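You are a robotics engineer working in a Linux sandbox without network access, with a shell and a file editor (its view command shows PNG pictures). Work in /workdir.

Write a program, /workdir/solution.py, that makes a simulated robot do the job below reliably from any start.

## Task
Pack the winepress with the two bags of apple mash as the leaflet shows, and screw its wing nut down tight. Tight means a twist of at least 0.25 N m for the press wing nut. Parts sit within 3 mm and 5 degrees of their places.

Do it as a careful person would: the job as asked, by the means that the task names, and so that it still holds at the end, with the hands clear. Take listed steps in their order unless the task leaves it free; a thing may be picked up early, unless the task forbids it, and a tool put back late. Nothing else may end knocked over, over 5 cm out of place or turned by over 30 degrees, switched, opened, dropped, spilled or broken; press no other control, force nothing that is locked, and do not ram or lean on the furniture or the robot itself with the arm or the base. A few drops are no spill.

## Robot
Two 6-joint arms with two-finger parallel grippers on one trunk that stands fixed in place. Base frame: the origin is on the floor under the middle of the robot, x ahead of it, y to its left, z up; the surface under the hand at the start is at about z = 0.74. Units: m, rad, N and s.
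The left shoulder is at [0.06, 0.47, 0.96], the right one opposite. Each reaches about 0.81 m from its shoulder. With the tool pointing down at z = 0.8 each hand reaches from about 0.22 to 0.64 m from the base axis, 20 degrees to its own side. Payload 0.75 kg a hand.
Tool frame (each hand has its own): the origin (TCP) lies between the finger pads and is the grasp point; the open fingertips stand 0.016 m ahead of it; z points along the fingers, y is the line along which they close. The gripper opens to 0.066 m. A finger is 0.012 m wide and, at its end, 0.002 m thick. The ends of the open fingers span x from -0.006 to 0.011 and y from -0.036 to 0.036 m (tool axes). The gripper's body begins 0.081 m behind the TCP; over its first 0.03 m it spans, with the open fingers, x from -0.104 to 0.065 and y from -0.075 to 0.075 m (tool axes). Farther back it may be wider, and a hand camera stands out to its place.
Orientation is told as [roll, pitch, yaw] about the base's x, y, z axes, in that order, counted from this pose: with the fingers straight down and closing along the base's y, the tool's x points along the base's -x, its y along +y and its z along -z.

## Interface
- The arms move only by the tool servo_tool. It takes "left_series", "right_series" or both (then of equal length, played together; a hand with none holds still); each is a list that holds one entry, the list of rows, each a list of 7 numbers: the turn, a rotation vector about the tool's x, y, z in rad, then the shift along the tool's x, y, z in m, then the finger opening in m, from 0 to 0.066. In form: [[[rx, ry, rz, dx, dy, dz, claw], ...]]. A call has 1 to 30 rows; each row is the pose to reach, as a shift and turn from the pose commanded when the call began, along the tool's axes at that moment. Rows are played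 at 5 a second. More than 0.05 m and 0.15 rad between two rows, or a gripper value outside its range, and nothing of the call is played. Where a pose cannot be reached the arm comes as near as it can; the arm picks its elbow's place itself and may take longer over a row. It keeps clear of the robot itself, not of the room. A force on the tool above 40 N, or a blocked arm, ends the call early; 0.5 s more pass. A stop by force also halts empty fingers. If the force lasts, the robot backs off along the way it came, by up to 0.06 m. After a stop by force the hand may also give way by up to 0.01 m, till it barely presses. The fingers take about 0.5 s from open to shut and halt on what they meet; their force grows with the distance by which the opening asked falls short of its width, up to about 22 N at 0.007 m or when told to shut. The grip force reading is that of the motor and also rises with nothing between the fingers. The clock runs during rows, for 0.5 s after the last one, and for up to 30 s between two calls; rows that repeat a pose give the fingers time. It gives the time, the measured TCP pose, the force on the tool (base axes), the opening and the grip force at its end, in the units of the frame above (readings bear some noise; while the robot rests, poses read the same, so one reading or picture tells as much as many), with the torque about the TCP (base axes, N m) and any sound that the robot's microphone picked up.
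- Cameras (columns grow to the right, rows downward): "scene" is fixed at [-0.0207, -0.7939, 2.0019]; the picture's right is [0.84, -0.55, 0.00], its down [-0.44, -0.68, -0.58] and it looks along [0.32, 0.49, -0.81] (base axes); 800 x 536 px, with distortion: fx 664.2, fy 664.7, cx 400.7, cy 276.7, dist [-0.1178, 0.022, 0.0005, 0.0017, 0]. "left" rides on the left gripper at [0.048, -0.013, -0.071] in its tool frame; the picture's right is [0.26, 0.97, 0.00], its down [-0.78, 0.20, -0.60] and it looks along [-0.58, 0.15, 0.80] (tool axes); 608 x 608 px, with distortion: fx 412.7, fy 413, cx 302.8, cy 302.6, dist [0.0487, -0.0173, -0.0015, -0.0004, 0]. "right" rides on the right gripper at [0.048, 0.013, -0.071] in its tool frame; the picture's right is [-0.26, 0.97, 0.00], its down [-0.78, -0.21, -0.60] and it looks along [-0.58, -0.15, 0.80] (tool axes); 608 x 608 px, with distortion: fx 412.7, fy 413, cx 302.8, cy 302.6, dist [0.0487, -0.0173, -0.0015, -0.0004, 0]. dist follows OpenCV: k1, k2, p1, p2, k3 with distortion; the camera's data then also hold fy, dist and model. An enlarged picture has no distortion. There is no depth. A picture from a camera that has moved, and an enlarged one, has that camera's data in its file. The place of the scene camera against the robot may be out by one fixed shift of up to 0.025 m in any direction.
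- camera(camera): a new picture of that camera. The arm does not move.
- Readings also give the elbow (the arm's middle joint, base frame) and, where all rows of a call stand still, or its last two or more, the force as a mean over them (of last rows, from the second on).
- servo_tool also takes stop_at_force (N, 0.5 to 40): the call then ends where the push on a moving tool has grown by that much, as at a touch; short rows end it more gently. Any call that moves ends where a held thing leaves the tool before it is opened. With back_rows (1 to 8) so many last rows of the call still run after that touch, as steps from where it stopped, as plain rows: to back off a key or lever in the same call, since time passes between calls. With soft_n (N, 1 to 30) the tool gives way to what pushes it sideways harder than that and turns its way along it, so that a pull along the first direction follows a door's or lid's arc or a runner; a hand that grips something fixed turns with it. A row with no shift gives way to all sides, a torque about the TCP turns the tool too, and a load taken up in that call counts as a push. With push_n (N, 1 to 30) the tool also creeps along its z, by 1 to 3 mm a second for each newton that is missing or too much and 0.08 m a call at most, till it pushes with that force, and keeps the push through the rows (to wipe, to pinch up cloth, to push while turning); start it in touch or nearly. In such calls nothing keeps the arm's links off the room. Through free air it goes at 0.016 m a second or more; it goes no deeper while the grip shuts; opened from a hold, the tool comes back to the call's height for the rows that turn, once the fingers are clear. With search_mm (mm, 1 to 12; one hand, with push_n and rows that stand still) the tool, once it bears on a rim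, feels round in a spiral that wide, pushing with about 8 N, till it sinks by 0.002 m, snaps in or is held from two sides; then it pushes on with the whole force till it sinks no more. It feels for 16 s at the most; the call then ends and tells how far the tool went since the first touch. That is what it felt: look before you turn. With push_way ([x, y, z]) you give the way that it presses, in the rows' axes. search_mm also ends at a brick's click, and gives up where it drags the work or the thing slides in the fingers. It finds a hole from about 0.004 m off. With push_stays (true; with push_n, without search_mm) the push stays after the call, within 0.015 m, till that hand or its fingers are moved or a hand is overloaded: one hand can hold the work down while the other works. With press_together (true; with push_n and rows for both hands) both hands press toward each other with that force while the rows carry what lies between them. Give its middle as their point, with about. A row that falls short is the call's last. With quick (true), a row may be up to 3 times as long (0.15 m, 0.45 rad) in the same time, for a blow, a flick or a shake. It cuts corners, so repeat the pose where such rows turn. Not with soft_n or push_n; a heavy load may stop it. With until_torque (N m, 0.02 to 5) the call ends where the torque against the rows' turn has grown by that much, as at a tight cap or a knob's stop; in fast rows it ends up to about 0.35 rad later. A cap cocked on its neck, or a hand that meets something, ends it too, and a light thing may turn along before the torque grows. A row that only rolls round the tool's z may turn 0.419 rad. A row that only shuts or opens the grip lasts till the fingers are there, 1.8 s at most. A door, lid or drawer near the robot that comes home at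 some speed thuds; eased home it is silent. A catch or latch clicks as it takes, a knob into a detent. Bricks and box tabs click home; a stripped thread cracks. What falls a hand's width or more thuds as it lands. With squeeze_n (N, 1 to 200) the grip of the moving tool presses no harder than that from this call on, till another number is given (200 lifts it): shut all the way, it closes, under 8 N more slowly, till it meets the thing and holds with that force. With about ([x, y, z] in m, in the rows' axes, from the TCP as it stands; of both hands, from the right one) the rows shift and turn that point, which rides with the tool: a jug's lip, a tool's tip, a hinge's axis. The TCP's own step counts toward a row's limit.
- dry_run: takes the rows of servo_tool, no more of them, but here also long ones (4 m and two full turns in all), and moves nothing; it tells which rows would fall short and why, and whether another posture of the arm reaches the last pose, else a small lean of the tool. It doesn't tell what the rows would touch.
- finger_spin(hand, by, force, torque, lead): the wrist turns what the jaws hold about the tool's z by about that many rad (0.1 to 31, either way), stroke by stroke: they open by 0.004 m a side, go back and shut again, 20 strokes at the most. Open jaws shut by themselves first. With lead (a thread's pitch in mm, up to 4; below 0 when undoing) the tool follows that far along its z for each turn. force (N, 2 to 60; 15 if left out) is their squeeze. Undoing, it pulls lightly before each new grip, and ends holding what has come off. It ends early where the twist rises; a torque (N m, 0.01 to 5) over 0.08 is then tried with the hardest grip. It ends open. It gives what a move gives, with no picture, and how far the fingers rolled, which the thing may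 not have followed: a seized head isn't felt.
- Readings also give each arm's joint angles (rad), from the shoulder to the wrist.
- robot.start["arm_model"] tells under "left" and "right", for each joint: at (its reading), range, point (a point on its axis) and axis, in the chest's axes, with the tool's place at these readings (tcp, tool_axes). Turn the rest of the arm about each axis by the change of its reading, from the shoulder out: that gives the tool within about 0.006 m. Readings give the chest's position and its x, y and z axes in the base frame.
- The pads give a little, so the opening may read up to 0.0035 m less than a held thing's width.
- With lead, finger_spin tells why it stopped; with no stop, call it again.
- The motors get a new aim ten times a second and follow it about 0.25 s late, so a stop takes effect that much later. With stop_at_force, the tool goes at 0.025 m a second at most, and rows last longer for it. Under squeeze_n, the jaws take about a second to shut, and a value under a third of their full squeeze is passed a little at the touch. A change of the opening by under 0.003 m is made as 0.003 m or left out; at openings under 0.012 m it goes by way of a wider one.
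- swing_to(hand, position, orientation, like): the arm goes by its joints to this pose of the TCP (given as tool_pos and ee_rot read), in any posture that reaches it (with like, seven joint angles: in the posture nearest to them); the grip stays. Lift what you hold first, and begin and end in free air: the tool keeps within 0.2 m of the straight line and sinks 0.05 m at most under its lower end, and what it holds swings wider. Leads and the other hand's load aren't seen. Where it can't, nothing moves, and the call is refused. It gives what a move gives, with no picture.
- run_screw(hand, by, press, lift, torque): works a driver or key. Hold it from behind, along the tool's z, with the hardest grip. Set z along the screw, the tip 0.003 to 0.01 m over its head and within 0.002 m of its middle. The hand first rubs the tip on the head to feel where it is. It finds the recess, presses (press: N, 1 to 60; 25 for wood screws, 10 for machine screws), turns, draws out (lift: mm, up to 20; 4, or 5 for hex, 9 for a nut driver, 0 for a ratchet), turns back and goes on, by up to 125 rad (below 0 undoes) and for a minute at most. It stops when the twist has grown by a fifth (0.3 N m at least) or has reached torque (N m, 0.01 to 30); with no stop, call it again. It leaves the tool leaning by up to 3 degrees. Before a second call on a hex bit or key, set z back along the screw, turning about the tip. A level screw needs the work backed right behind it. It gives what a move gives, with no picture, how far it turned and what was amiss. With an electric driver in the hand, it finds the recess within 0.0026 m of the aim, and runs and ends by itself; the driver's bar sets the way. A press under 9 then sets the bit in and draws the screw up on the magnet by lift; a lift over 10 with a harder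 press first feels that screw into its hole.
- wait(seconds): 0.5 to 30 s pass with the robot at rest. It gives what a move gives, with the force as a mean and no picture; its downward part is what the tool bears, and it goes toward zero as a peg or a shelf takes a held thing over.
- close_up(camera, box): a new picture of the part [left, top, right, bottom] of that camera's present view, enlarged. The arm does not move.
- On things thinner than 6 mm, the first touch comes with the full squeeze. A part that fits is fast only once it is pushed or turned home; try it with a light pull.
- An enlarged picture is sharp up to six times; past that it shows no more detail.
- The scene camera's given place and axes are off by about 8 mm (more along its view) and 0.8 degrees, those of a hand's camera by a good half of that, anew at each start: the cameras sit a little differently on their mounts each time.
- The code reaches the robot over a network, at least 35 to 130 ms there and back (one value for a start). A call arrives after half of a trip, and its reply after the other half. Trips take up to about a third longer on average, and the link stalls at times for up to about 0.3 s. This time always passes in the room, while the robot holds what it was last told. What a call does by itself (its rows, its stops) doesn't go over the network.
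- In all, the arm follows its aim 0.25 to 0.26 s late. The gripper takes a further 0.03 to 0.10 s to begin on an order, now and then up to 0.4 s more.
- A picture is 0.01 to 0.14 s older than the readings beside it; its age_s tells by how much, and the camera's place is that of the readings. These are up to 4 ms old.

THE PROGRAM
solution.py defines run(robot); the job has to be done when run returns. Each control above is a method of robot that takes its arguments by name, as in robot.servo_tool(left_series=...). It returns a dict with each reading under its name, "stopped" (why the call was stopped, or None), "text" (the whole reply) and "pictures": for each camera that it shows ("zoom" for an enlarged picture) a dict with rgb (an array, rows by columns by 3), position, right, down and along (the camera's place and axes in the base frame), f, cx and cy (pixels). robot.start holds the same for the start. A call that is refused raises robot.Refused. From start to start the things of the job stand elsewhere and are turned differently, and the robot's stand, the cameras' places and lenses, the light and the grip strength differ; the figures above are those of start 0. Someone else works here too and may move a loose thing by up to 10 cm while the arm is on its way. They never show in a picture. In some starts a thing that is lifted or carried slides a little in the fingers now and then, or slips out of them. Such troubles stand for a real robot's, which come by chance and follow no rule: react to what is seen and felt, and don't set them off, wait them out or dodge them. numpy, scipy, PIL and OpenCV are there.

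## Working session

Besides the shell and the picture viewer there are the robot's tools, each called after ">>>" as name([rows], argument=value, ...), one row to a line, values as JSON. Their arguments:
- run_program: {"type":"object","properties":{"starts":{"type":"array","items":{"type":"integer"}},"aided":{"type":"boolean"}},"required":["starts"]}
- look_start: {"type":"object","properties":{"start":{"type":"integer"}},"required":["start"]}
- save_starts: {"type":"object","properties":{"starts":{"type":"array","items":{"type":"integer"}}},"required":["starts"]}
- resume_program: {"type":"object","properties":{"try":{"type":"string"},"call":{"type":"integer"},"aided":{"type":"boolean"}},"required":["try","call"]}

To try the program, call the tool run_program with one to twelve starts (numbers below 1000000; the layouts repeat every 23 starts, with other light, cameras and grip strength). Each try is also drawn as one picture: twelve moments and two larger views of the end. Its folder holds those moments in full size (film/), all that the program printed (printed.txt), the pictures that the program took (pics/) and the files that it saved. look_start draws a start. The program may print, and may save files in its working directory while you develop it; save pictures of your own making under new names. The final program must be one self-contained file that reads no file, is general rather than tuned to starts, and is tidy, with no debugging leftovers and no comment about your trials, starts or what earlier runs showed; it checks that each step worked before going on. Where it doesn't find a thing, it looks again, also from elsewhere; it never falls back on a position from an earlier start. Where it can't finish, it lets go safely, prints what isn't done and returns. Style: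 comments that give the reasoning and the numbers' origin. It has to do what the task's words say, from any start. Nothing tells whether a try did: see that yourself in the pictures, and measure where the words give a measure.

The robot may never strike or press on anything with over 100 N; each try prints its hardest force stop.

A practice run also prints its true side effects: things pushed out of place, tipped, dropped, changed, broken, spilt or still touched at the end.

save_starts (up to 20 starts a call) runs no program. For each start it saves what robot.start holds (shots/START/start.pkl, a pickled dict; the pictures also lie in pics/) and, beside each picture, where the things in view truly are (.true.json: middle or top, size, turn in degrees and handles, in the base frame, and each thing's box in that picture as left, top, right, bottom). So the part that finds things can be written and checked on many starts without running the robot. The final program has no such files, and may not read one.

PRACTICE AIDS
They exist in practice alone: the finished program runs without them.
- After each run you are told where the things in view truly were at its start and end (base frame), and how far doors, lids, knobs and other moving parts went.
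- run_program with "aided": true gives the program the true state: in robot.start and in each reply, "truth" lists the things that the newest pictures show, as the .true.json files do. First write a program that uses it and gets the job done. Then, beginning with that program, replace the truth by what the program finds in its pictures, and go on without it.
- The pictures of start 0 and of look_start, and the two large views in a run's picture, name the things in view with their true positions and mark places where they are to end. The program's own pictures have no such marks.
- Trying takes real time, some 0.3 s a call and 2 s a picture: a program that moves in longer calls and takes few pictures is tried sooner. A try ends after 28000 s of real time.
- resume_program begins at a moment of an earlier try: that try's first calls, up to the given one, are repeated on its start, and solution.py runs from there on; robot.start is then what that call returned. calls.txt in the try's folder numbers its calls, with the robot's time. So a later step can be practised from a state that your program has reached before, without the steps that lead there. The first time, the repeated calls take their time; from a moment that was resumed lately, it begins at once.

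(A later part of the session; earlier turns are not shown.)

```bash
cd /workdir && ls && wc -l src/* && cat src/77_shove.py
```

```text
bak
dev
pics
runs
shots
solution.py
src
start0
tools
v
    86 src/10_math.py
   103 src/20_solid.py
    86 src/25_parts.py
    96 src/35_view.py
   212 src/40_fit.py
   178 src/45_search.py
   236 src/50_arm.py
   132 src/55_kinds.py
   167 src/60_room.py
   217 src/65_plan.py
   428 src/70_bench.py
   137 src/75_crank.py
    82 src/77_shove.py
   421 src/80_job.py
  2581 total


# ---------------------------------------------------------------- where no grasp gets hold of a part

FLICK = {}
FORK = 20 * MM                      # the fingertips push side by side, this far apart
# A bag on its side is 2 mm too long for the fingers. Like a book on a shelf, it tips up when fingertips press
# on its top near one end and draw that round the edge below: this arc (forward, up), up to 9 mm within its own.
TOPPLE = np.array([(0, 8), (0, 0), (45, -14), (85, -20)]) * MM
EDGE, PRESSURE = 25 * MM, 9


class Shove:
    """Stands a fallen bag up, or slides a part to where there is more room for the hand."""

    def __init__(self, bench, thing):
        self.bench, self.thing, offers = bench, thing, []
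        lean, side, flip = (v.ravel() * DEG for v in np.meshgrid(range(-60, 61, 12), range(-48, 49, 12), (0, 180)))
        rots = about(0, side) @ about(1, -lean) @ DOWN @ about(2, flip)
        edges = np.array([(-1.3, 0, 14), (8.7, 0, 14)]) * MM @ np.swapaxes(rots, 1, 2)      # of the fingertips
        for cost, frame, path, travel in self.strokes():
            # A push is made with the foremost edge. Toppling takes the lowest, and fingers that lean out of the bag's way.
            way, fit_for = ((-1, 0, 0), (lean <= 0) & (abs(side) < 30 * DEG)) if path is TOPPLE else ((1, 0, 0), lean > -30 * DEG)
            hands = pose(-edges[np.arange(len(rots)), (edges @ way).argmax(1)], rots)[fit_for]
            tools = np.array([frame @ shifted(hands, (forward, 0, up)) for forward, up in path])
            tools = np.array([backed(tools[0], LOOK), *tools, backed(tools[-1], 40 * MM)])
            for arm in bench.arms:
                costs = cost + strain(arm, tools) + leaning(tools[0], 70 * DEG) + 3 * abs(side[fit_for])
                offers += [(costs[n], arm, tools[:, n], frame[:3, 0] * travel) for n in np.flatnonzero(costs < np.inf)]
        self.offer = cheapest(offers, self.surcharge, tries=900)[1]

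    def strokes(self):
        """(cost, frame at the first touch with x forward, path, how far the part goes)"""
        bench, thing, chance = self.bench, self.thing, self.bench.chance
        points, others = apply(thing.pose, thing.shape.cloud(6 * MM)), bench.bodies([thing])
        floor, options = points[:, 2].min(), []
        for heading in np.arange(24) * 15 * DEG:
            for height in (5 * MM, 10 * MM, 16 * MM):
                for travel in (0.03, 0.06):
                    frame = flat(*thing.middle[:2], floor + height, heading) @ flat(y=chance.normal(0, thing.shape.radius / 6))
                    local = apply(inv(frame), points)
                    met = local[(abs(local[:, 1]) < FORK / 2 + 4 * MM) & (local[:, 2] > -MM), 0]
                    if len(met):
                        options.append((6 + 2 * chance.random(), frame @ flat(met.min()), [(-8 * MM, 0), (travel, 0)], travel))
        if thing.kind is BAGS and abs(thing.pose[2, 2]) < 0.3 and floor < TABLE + 8 * MM:
            for side in (1, -1):
                frame = flat(*thing.middle[:2], TABLE + 44 * MM, np.arctan2(*side * thing.pose[1::-1, 2]))
                options.append((0, frame @ flat(EDGE), TOPPLE, 0.04))
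        for cost, frame, path, travel in options:
            swept = (points[::5] + np.linspace(0, travel, 5)[:, None, None] * frame[:3, 0] + 2 * MM * UP).astype(np.float32)
            gaps, edge = gaps_to(swept, others, 0.06), swept[..., 0].min(1) - bench.area[0]
            if gaps.min() > min(gaps[0] - MM, 3 * MM) and edge[-1] > min(edge[0], 0.02):
                x, y, _ = swept[-1].mean(0)
                yield cost + 50 * (0.06 - gaps[-1]) + 10 * np.hypot(x - 0.38, max(abs(y) - 0.25, 0)), frame, path, travel

    def surcharge(self, arm, tools, _):
        room, q = self.bench.room(arm, [self.thing]), arm.joints(tools)
        gap = room.clearance(between(q[:2], 0.05), FORK, between_fingers=[self.thing], far=6 * MM).min()
        return tightness(gap if gap < 0 else min(gap, room.clearance(between(q[1:], 0.05), FORK, far=6 * MM).min()))

    def carry_out(self):
        bench, thing, (arm, tools, travel) = self.bench, self.thing, self.offer
        bench.park(arm.twin)
        arm.opening, own, views = FORK, inv(thing.pose), []
        bench.travel(arm, arm.joints(tools[0]))
        for tool in (backed(tools[1], 30 * MM), tools[1]):
            views.append(bench.look(arm, thing.middle))
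            bench.locate(thing, views, 5)
            # The stroke follows the part as it is seen now, but keeps level.
            change = thing.pose @ own
            change = flat(*thing.middle[:2], 0, yaw_of(change)) @ flat(*-apply(inv(change), thing.middle)[:2])
            arm.slide_to(change @ tool, within=1.5 * MM)
        path = arm.joints(change @ tools[2:-1])
        if len(path) == 1:
            arm.follow(path, 0.12, free=False, stop_at_force=25)
        else:
            path[:2] -= [PRESSURE * jacobian(q)[2] / STIFFNESS for q in path[:2]]
            arm.follow(path[:1], 0.08, free=False)
            arm.follow(path[1:], 4, free=False, quick=True)
        arm.slide_to(change @ tools[-1])
        thing.expect(shifted(thing.pose, travel))
        bench.lose(thing)
```

```bash
cd /workdir && cat dev/hook.py && cat tools/build.py && cat dev/inject.txt
```

```text
# ==== development hooks ====
import pickle, time, json, os, traceback
np.set_printoptions(precision=2, suppress=True, linewidth=200)
exec(open('/workdir/dev/util.py').read())
_PP = pickle.load(open('/workdir/dev/presses.pkl', 'rb'))
_START = int(os.getcwd().split('start')[-1].split('_')[0]) if 'start' in os.getcwd() else -1
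import re
class _D: texts = {}; n = 0; truth = []; bench = None; t = 0; calls = 0; t0 = time.time()
_log = open('log.txt', 'w')
def note(*a): print('[%d %.0f]' % (_D.calls, _D.t), *a, file=_log, flush=True)
class _Robot:
    def __init__(s, r): s.r = r; s.start = r.start; s.Refused = r.Refused
    def __getattr__(s, name):
        def call(**k):
            _D.calls += 1
            try: rep = getattr(s.r, name)(**k)
            except s.Refused as e: note('REFUSED', name, str(e)[:300]); raise
            if 'truth' in rep and name in ('camera', 'close_up'): _D.truth = rep['truth']
            _D.t = rep.get('t', _D.t); _D.last = rep
            for line in rep.get('text', '').split('\n'):
                if any(w in line.lower() for w in ('sound', 'heard', 'thud', 'crack', 'click')): note('SOUND', line[:200])
            for key in rep:
                if 'reach' in key: note('SHORT', key, rep[key], [a.q for a in _D.bench.arms if a.name in key])
            if rep.get('stopped'): note('STOPPED', name, rep['stopped'])
            return rep
        return call
def _to_world():
    p = _D.bench.press.pose
    return p @ inv(flat(*(_PP[_START % 23] if _START % 23 in _PP else np.round(p[:2, 3] / .05) * .05), TABLE))
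def _err(thing, at=None):
    at = thing.pose if at is None else at
    c = [_to_world() @ true_pose(t)[1] for t in _D.truth if t['name'] in KIND and KIND[t['name']] is thing.shape]
    if not c: return '?'
    T = min(c, key=lambda T: norm(apply(T, thing.shape.middle) - apply(at, thing.shape.middle)))
    d = (apply(at, thing.shape.middle) - apply(T, thing.shape.middle)) @ T[:3, :3] / MM
    return '(%.1f %.1f %.1f | %.1f t%.1f)' % (*d, wrap(yaw_of(inv(T) @ at), thing.kind.period) / DEG, np.arccos(min(at[2, 2], 1)) / DEG)
_fit = fit
def fit(views, bodies, reaches=(12, 5)):
    every = _fit(views, bodies, reaches); _D.n += 1
    cv2.imwrite('f%04d.jpg' % _D.n, draw(every[-1]) if len(every) != 2 else tile([draw(l) for l in every], 2), [cv2.IMWRITE_JPEG_QUALITY, 85]); _D.every = every
    return every
def after(cls, name):
    def deco(f):
        orig = getattr(cls, name)
        def wrapped(*a, **k):
            r = orig(*a, **k); f(r, *a, **k); return r
        setattr(cls, name, wrapped)
    return deco
Bench.other = lambda b, arm: b.arms[arm is b.arms[0]]
_binit = Bench.__init__
def _init(s, robot): _D.bench = s; _binit(s, robot if isinstance(robot, _Robot) else _Robot(robot))
Bench.__init__ = _init
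@after(Bench, 'find_parts')
def _(r, b, *a, **k):
    note('survey f%d press' % _D.n, b.press.pose[:2, 3], '%.1f' % (yaw_of(b.press.pose) / DEG), 'area', b.area, 'cpu %.0f' % time.process_time(), 'missing', [k.name for k in KINDS if b.missing(k)])
    for t in b.things: note('   ', t.kind.name, t.middle, _err(t))
@after(Bench, 'set_up')
def _(r, b):
    b.overview(); note('set up; errors', ' '.join(t.kind.name[:3] + _err(t) for t in b.things), 'area', b.area, 'cpu %.0f' % time.process_time())
@after(Packer, 'press_home')
def _(r, p, arm, target): note(' pressed', _dev(arm.load.pose, target, arm.load.shape), 'true', _true_dev(arm.load, target))
@after(Packer, 'centre')
def _(r, p, arm, target): note(' centred', _dev(arm.load.pose, target, arm.load.shape), 'true', _true_dev(arm.load, target))
@after(Packer, 'set_straight')
def _(r, p, *a): note('SET STRAIGHT')
@after(Packer, 'take_off')
def _(r, p, t): note('TOOK OFF', t.kind.name)
@after(Bench, 'watch')
def _(r, b, arm, targets):
    o = b.other(arm); d = (o.tool() @ o.mount)[:3, 3] - apply(targets[-1], arm.load.shape.middle); note('  watch', o.watching, (d / MM).round())
@after(Bench, 'check_press')
def _(r, b): note('CHECKED')
@after(Bench, 'survey')
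def _(r, b): note('survey done; missing', [k.name for k in KINDS if b.missing(k)], 'cpu %.0f' % time.process_time())
@after(Bench, 'lose')
def _(r, b, t): note('LOSE', t.kind.name, t.middle)
def _tru(kind, m):
    c = [t for t in _D.truth if KIND.get(t['name']) is kind.shape]
    if not c: return '?'
    t = min(c, key=lambda t: norm(apply(_to_world(), t['centre']) - m)); return '%s tilt %s' % (((m - apply(_to_world(), t['centre'])) / MM).round(), t.get('tilt'))
@after(Bench, 'look_round')
def _(views, b, spot, *a):
    note('EXAMINE', spot, len(views)); _D.n += 1
    if views: cv2.imwrite('e%04d.jpg' % _D.n, tile([v.rgb[..., ::-1].clip(0, 255).astype(np.uint8) for v in views], 3)); _dump('exam_%d.pkl' % _D.calls, (b, views, spot, _D.truth))
@after(Bench, 'make_out')
def _(t, b, kind, views, spot):
    note('MADE OUT f%d' % _D.n, kind.name, t and '%s up %s err %s' % (t.middle, t.pose[2, :3], _tru(kind, t.middle)))
@after(Packer, 'set_down')
def _(r, p, arm, *a): note('SET DOWN', r)
@after(Packer, 'hand_over')
def _(r, p, arm, *a): note('HANDED OVER')
@after(Arm, 'calibrate')
def _(r, a):
    m = np.concatenate([l.match for l in _D.every])
    note('calib f%d' % _D.n, a.name, '%d %.2f' % (len(m), (m > .5).mean()), 'res', r.round(1), 'j', (a.errors[:6] / DEG).round(1), 'b', (a.errors[6:9] / MM).round(0), (a.errors[9:12] / DEG).round(1), 'm', (a.errors[12:15] / MM).round(1), (a.errors[15:] / DEG).round(1))
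_tinit = Trouble.__init__
def _t(s, *a): note('TROUBLE f%d' % _D.n, *a); _tinit(s, *a)
Trouble.__init__ = _t
def _sup(*b): return '%d %.2f' % support(_D.every, *b)
def _dev(at, target, shape):
    d = inv(target) @ at
    return '<%.1f %.1f %.1f | %.1f %.1f %.1f>' % (*((apply(d, shape.middle) - shape.middle) / MM), *(turn_of(d[:3, :3]) / DEG))
def _true_dev(thing, target):
    c = [_to_world() @ true_pose(t)[1] for t in _D.truth if t['name'] in KIND and KIND[t['name']] is thing.shape]
    if not c: return '?'
    T = min(c, key=lambda T: norm(apply(T, thing.shape.middle) - apply(target, thing.shape.middle)))
    if thing.kind.period < 4 and abs(wrap(yaw_of(inv(target) @ T))) > 1.6: T = T @ flat(yaw=np.pi)
    tt = min([t for t in _D.truth if t['name'] in KIND and KIND[t['name']] is thing.shape], key=lambda t: norm(apply(_to_world(), t['centre']) - apply(T, thing.shape.middle)))
    return _dev(T, target, thing.shape).replace('| 0.0 0.0', '|').replace('| -0.0 0.0', '|').replace('| 0.0 -0.0', '|').replace('| -0.0 -0.0', '|') + ('tilt%s' % tt['tilt'] if tt.get('tilt') else '')
_locate = Bench.locate
def _l(b, thing, views, *a):
    try: _locate(b, thing, views, *a)
    finally: note('  locate f%d' % _D.n, thing.kind.name, _sup(thing), 'err', _err(thing))
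Bench.locate = _l
@after(Bench, 'views_of_press')
def _(r, b, arm, *a):
    m = _D.every[0].match; t = arm.tool()[:3, 3]
    _D.fixnote = 'f%d %d %.2f fix %s %.2f' % (_D.n, len(m), (m > .5).mean() if len(m) else 0, ((t - apply(inv(arm.fix), t)) / MM).round(1), norm(turn_of(arm.fix[:3, :3])) / DEG)
@after(Bench, 'see_load')
def _(r, b, arm, views):
    note('  load f%d' % _D.n, '%s %.2f' % (r, arm.grip_seen), 'slid', _dev(arm.grip, _D.lay, arm.load.shape), 'err', _err(arm.load), getattr(_D, 'fixnote', ''), 'w %.1f' % (arm.width / MM), 'F', arm.force); _D.fixnote = ''
_squared = squared_up
def squared_up(*a): _D.lay = _squared(*a); return _D.lay
@after(Packer, 'guide')
def _(r, p, arm, target, *a): note(' guided' if r else ' CAUGHT', _dev(arm.load.pose, target, arm.load.shape), 'true', _true_dev(arm.load, target))
_inspect = Bench.inspect
def _i(b, t, views):
    try: return _inspect(b, t, views)
    finally:
        T = t.place.target(t.place.nearest_turn(t.pose))
        note('PUT f%d' % _D.n, t.kind.name, t.resting, _sup(t), _dev(t.pose, T, t.shape), 'TRUE', _true_dev(t, T), 'real %.0f' % (time.time() - _D.t0))
Bench.inspect = _i
def _nut(): return [(t['foot_top_z'][0], t['yaw'], t.get('tilt')) for t in _D.truth if 'nut' in t['name']]
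@after(Crank, 'see_nut')
def _(r, c, *a): note('NUT f%d' % _D.n, c.arm.name, 'lean %.0f' % (np.arccos(-c.rot[2, 2]) / DEG), _sup(c.nut), 'z %.1f yaw %.0f' % ((c.height - TABLE) / MM, yaw_of(c.nut.pose) / DEG), _nut())
@after(Crank, 'push')
def _(r, c, by, force=0, **k): note('  crank %.0f F %.1f: angle %.0f went %.1f twist %.2f' % (by / DEG, force, c.angle / DEG, r[0] / DEG, r[1]), c.arm.force)
@after(Bench, 'undisturbed')
def _(r, b):
    if not r: note('TROUBLE disturbed')
@after(Planner, 'pick')
def _(r, p, *a, **k):
    if r is None: return
    g = p.kind.grasps[r[1]]
    note('PICK', p.kind.name, r[0].name, r[2].middle, 'site', (apply(g, PAD) / MM).round(), 'lean %.0f' % (np.arccos(-(r[2].pose @ g)[2, 2]) / DEG), '' if p.kind.true[r[1]] else 'ROLL')

_D.moves = []
_follow = Arm.follow
def _f(a, path, pace=0.8, free=True, **k):
    q0 = a.q.copy(); _follow(a, path, pace, free, **k)
    _D.moves.append((a.name, q0, a.goal.copy(), inverse(inv(a.shoulder) @ a.sent), a.q.copy(), a.way.copy(), a.load and a.load.kind.name, free, a.force.copy(), _D.calls))
Arm.follow = _f
# ---- practice drops: the fingers are opened on the way
_INJECT = float(open('/workdir/dev/inject.txt').read()) * (2300 <= _START < 4600); _luck = np.random.default_rng(_START + 1000); _dropped = set()
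_travel = Bench.travel
def _drop(b, arm, goal):
    arm.fix = np.eye(4); path = between([arm.goal, *b.room(arm, alone=False).route(goal)], 0.02); path = path[1:int(len(path) * _luck.uniform(.15, .85)) + 4]
    if len(path) > 6: arm.follow(path[:-5], .35)
    t = arm.tool(arm.goal); low = apply(t @ arm.grip, arm.load.shape.corners)[:, 2].min() - TABLE
    for _ in range(5 if _luck.random() < .6 else 0):
        line = arm.line(pose(t[:3, 3], turn(_luck.normal(0, .2, 3)) @ t[:3, :3]))
        if line is not None and b.room(arm).clearance(line, arm.width, arm.grip, arm.load.shape).min() > .008: arm.follow(line[1:], .5); break
    note('INJECT', arm.load.kind.name, arm.tool()[:3, 3], 'above table %.0f' % (low / MM))
    arm.opening = min(arm.width + .004 + .008 * _luck.random(), WIDE_OPEN); arm.follow(path[-5:] - path[-6:][0] + arm.goal, .35)
    arm.anchored = False; raise Trouble('practice drop')
def _tr(b, arm, goal, *a):
    key = sum(t.place is not None for t in b.things)
    if arm.load and getattr(_D, 'drop_now', False): _D.drop_now = False; _drop(b, arm, goal)
    if arm.load and key not in _dropped:
        _dropped.add(key)
        if _luck.random() < _INJECT: _drop(b, arm, goal)
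    _travel(b, arm, goal, *a)
Bench.travel = _tr
def drop_all(robot):
    b = Bench(robot); b.set_up(); P = Packer(b)
    for places in [b.steps[k] for k in (6, 4, 2, 3, 0, 1)]:
        for thing in [t for t in b.things if t.kind is places[0].kind][:2]:
            try:
                if thing not in b.things: continue
                P.planner = Planner(b, [thing], places); offer = P.planner.pick(12)
                if offer is None: continue
                P.take(*offer); _D.drop_now = True; P.deliver(offer[0])
            except Trouble:
                _D.drop_now = False
                for _ in range(2):
                    try: P.recover(); break
                    except Trouble: pass
    checkpoint(P)
def lay_out(robot):
    b = Bench(robot); b.set_up(); P = _D.packer = Packer(b)
    for k, tilts in ((0, (-35, 40)), (1, (35, 35))):
        places = b.steps[k]
        for thing, tilt in zip([t for t in b.things if t.kind is places[0].kind], tilts):
            if (_START // 2300) % 2 != (k + 1) % 2: continue
            try:
                P.planner = Planner(b, [thing], places); offer = P.planner.pick(0); P.take(*offer); P.planner.endings = []
                att = about(1, tilt * DEG); fall = pose(thing.shape.middle + (np.sign(tilt) * .04, 0, -.02), about(1, np.sign(tilt) * np.pi / 2 - tilt * DEG)) @ pose(-thing.shape.middle)
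                if k == 0 and _START < 8000:
                    def stop(arm, attitude, fall, pl=P.planner):
                        poses, down = pl.free_spots(arm, attitude, fall); keep = thing.pose
                        try:
                            for n in np.argsort(down)[::11][:150]:
                                if reach_gap(b.room(arm), pl.kind, poses[n], inv(arm.grip), arm.width + ROOMY) < 3 * MM: continue
                                thing.pose = poses[n] @ fall; thing.pose[2, 3] += TABLE - apply(thing.pose, BAG.corners)[:, 2].min()
                                if gaps_to(apply(thing.pose, BAG.cloud(9 * MM))[None].astype(np.float32), b.bodies([thing]), .04)[0] < .03: continue
                                load, arm.load = arm.load, None; o = Shove(b, thing).offer; arm.load = load
                                if o and len(o[1]) > 4: return poses[n]
                        finally: thing.pose = keep
                    P.planner.stopover = stop
                P.set_down(offer[0], [(att, fall)]); b.survey()
            except Trouble: P.recover()
    checkpoint(P); finish_exp(P)
def tip_sweep(robot):
    global EDGE, PRESSURE, FORK, TOPPLE, FLICK
    b = Bench(robot); b.set_up(); P = _D.packer = Packer(b); rng = np.random.default_rng(_START); places = b.steps[0]; n = 0
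    bags = lambda: [t for t in b.things if t.kind is BAGS]
    for _ in range(60):
        if n >= 10: break
        try:
            if b.missing(BAGS): b.survey()
            EDGE, PRESSURE, FORK, drop, quick = rng.choice((9, 14, 19)) * MM, rng.choice((10, 16)), 20 * MM, rng.choice((8, 17)), 1
            TOPPLE = np.array([(0, 8), (0, 0), (45, -drop), (85, -20)]) * MM
            lying = [t for t in bags() if not t.upright]
            if not lying:
                thing = min(bags(), key=lambda t: norm(t.middle[:2] - (0.4, 0.3 * np.sign(t.middle[1]))))
                P.planner = Planner(b, [thing], places); offer = P.planner.pick(0); P.take(*offer); P.planner.endings = []; tilt = -35
                att = about(1, tilt * DEG); fall = pose(thing.shape.middle + (np.sign(tilt) * .04, 0, -.02), about(1, np.sign(tilt) * np.pi / 2 - tilt * DEG)) @ pose(-thing.shape.middle)
                def stop(arm, attitude, fall, pl=P.planner):
                    poses, down = pl.free_spots(arm, attitude, fall); keep = thing.pose
                    try:
                        for k in np.argsort(down + 2 * rng.random(len(down)))[::3][:300]:
                            if reach_gap(b.room(arm), pl.kind, poses[k], inv(arm.grip), arm.width + ROOMY) < 3 * MM: continue
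                            thing.pose = poses[k] @ fall; thing.pose[2, 3] += TABLE - apply(thing.pose, BAG.corners)[:, 2].min()
                            if gaps_to(apply(thing.pose, BAG.cloud(9 * MM))[None].astype(np.float32), b.bodies([thing]), .04)[0] < .03: continue
                            load, arm.load = arm.load, None; o = Shove(b, thing).offer; arm.load = load
                            if o and len(o[1]) > 4: return poses[k]
                    finally: thing.pose = keep
                P.planner.stopover = stop; P.set_down(offer[0], [(att, fall)]); continue
            t = lying[0]; s = Shove(b, t)
            if not s.offer: break
            arm, tools, travel = s.offer; up, at = t.pose[2, 0], t.middle; end = np.sign(t.pose[:3, 2] @ travel); _D.strokes = []
            s.carry_out(); b.survey()
            if len(tools) > 4:
                new = min(bags(), key=lambda u: norm(u.middle - at)); n += 1; z = tools[1][:3, 2]; f = unit(travel); rad = unit((at - arm.base[:3, 3]) * (1, 1, 0))
                note('TRIAL up %.0f end %.0f edge %.0f F %d fork %.0f drop %d quick %d radial %.1f lean %.0f side %.0f Fz %.0f moved %.0f %.0f -> %s' % (up, end, EDGE / MM, PRESSURE, FORK / MM, drop, quick, f @ rad, np.arcsin(z @ f) / DEG, np.arcsin(z @ np.cross(UP, f)) / DEG, _D.strokes[0], (new.middle - at) @ f / MM, (new.middle - at) @ np.cross(UP, f) / MM, 'STANDS' if new.upright else 'lies %.0f' % new.pose[2, 0]))
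        except Trouble:
            try: P.recover()
            except Trouble: pass
def finish_exp(P):
    k = 1 - (_START // 2300) % 2; P.bench.steps = P.bench.steps[k:k + 1]; P.twist = 1; _D.moves_left = 9 if k else 4
    try: P.pack()
    except Trouble as e: print('Stopping', e)
_next = Packer.next_move
def _nm(p):
    _D.moves_left = getattr(_D, 'moves_left', 999) - 1
    return _D.moves_left >= 0 and _next(p)
Packer.next_move = _nm
@after(Shove, '__init__')
def _(r, s, b, t): note('SHOVE', t.kind.name, t.middle, s.offer and (s.offer[0].name, 'travel', s.offer[2], 'z', s.offer[1][1][:3, 2], 'n', len(s.offer[1])))
_carry = Shove.carry_out
def _co(s):
    arm = s.offer[0]; fo = Arm.follow
    def stepwise(a, path, pace=0.8, free=True, **k):
        if free: return fo(a, path, pace, free, **k)
        fo(a, path, pace, free, **k); _D.strokes = getattr(_D, 'strokes', []) + [a.force[2]]
    Arm.follow = stepwise
    try: _carry(s)
    finally: Arm.follow = fo; note('SHOVED', arm.force)
Shove.carry_out = _co
# ---- checkpoints
import io
def _globals():
    g = {}
    for k, v in list(globals().items()):
        if isinstance(v, (Shape, Kind)): g[k] = v
        if isinstance(v, type) and k[0] != '_': g[k] = v
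    return g
def checkpoint(obj): _dump('state_%d.pkl' % _D.calls, obj); note('checkpoint', _D.calls)
def _dump(path, obj):
    names = {id(v): k for k, v in _globals().items()}
    class P(pickle.Pickler):
        def persistent_id(s, o): return 'robot' if isinstance(o, _Robot) else 'Planner' if isinstance(o, Planner) else names.get(id(o))
    with open(path, 'wb') as f: P(f).dump(obj)
def restore(path, robot):
    r = _Robot(robot); g = _globals()
    class U(pickle.Unpickler):
        def persistent_load(s, k): return r if k == 'robot' else g[k]
    _D.calls = int(path.split('_')[-1][:-4])
    o = U(open(path, 'rb')).load(); _D.bench = o[0] if isinstance(o, tuple) else getattr(o, 'bench', o)
    for a in _D.bench.arms: a.__dict__.setdefault('watching', False); a.twin = _D.bench.other(a)
    _D.bench.__dict__.setdefault('lost', [])
    if isinstance(o, Packer): o.__dict__.setdefault('failures', 0)
    for t in _D.bench.things: t.__dict__.setdefault('inspected', t.pose)
    for p in sum(getattr(_D.bench, 'steps', []), []): p.lead = p.lead if np.ndim(p.lead) else np.array([0, 1.5 * MM, 1.5 * DEG]) * (p.lead > 0)
    return o
_D.views = []
@after(Bench, 'look')
def _(view, b, arm, spot):
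    _D.views.append(dict(call=_D.calls, arm=arm.name, q=arm.q.copy(), tool=inv(arm.fix) @ arm.tool(), mount=arm.mount, width=arm.width, view=view.camera, load=arm.load and arm.load.kind.name, grip=arm.grip, truth=_D.truth, other=b.other(arm).q.copy(),
                         press=b.press.pose, things=[(t.kind.name, t.pose, bool(t.place), t is arm.load) for t in b.things]))
def dump_views():
    pickle.dump(_D.moves, open('moves.pkl', 'wb'))
    for v in _D.views: v['view'] = getattr(v['view'], 'pose', v['view'])
    pickle.dump((_D.views, [(a.errors, a.given_mount, a.sightings) for a in _D.bench.arms]), open('views.pkl', 'wb'))
@after(Packer, 'next_move')
def _(r, p, *a): checkpoint(p)
@after(Packer, 'recover')
def _(r, p, *a): checkpoint(p)
@after(Packer, '__init__')
def _(r, p, *a): _D.packer = p; checkpoint(p)
_run = run
def run(robot):
    try:
        if robot.start.get('t', 0) > 1:
            P = _D.packer = restore(open('/workdir/dev/resume.txt').read().strip(), robot)
            try: finish_exp(P) if _START >= 6900 else P.pack()
            except Trouble as e: print('Stopping', e)
            P.stand_back(); P.report()
        elif _START >= 11500: tip_sweep(robot)
        elif _START >= 6900: lay_out(robot)
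        elif _START >= 4600: drop_all(robot)
        else: _run(robot)
        b = _D.bench; b.overview(); seen = list(_D.truth)
        for v in reversed(_D.views):
            seen += [t for t in v['truth'] if not any(t['name'] == u['name'] and norm(np.subtract(t['centre'], u['centre'])) < .012 for u in seen)]
        _D.truth = seen
        if seen: note('FINAL', ' '.join(t.kind.name[:3] + _true_dev(t, t.place.target(t.place.nearest_turn(t.pose))).replace('.0', '') for t in b.things if t.place))
    except Exception: note(traceback.format_exc())
    dump_views(); note('done real %.0f cpu %.0f' % (time.time() - _D.t0, time.process_time()))
"""build.py [dev file ...]: concatenates src/*.py (and development hooks) into solution.py"""
import glob,sys
open('/workdir/solution.py','w').write(''.join(open(f).read() for f in sorted(glob.glob('/workdir/src/*.py'))+sys.argv[1:]))
0.4
```

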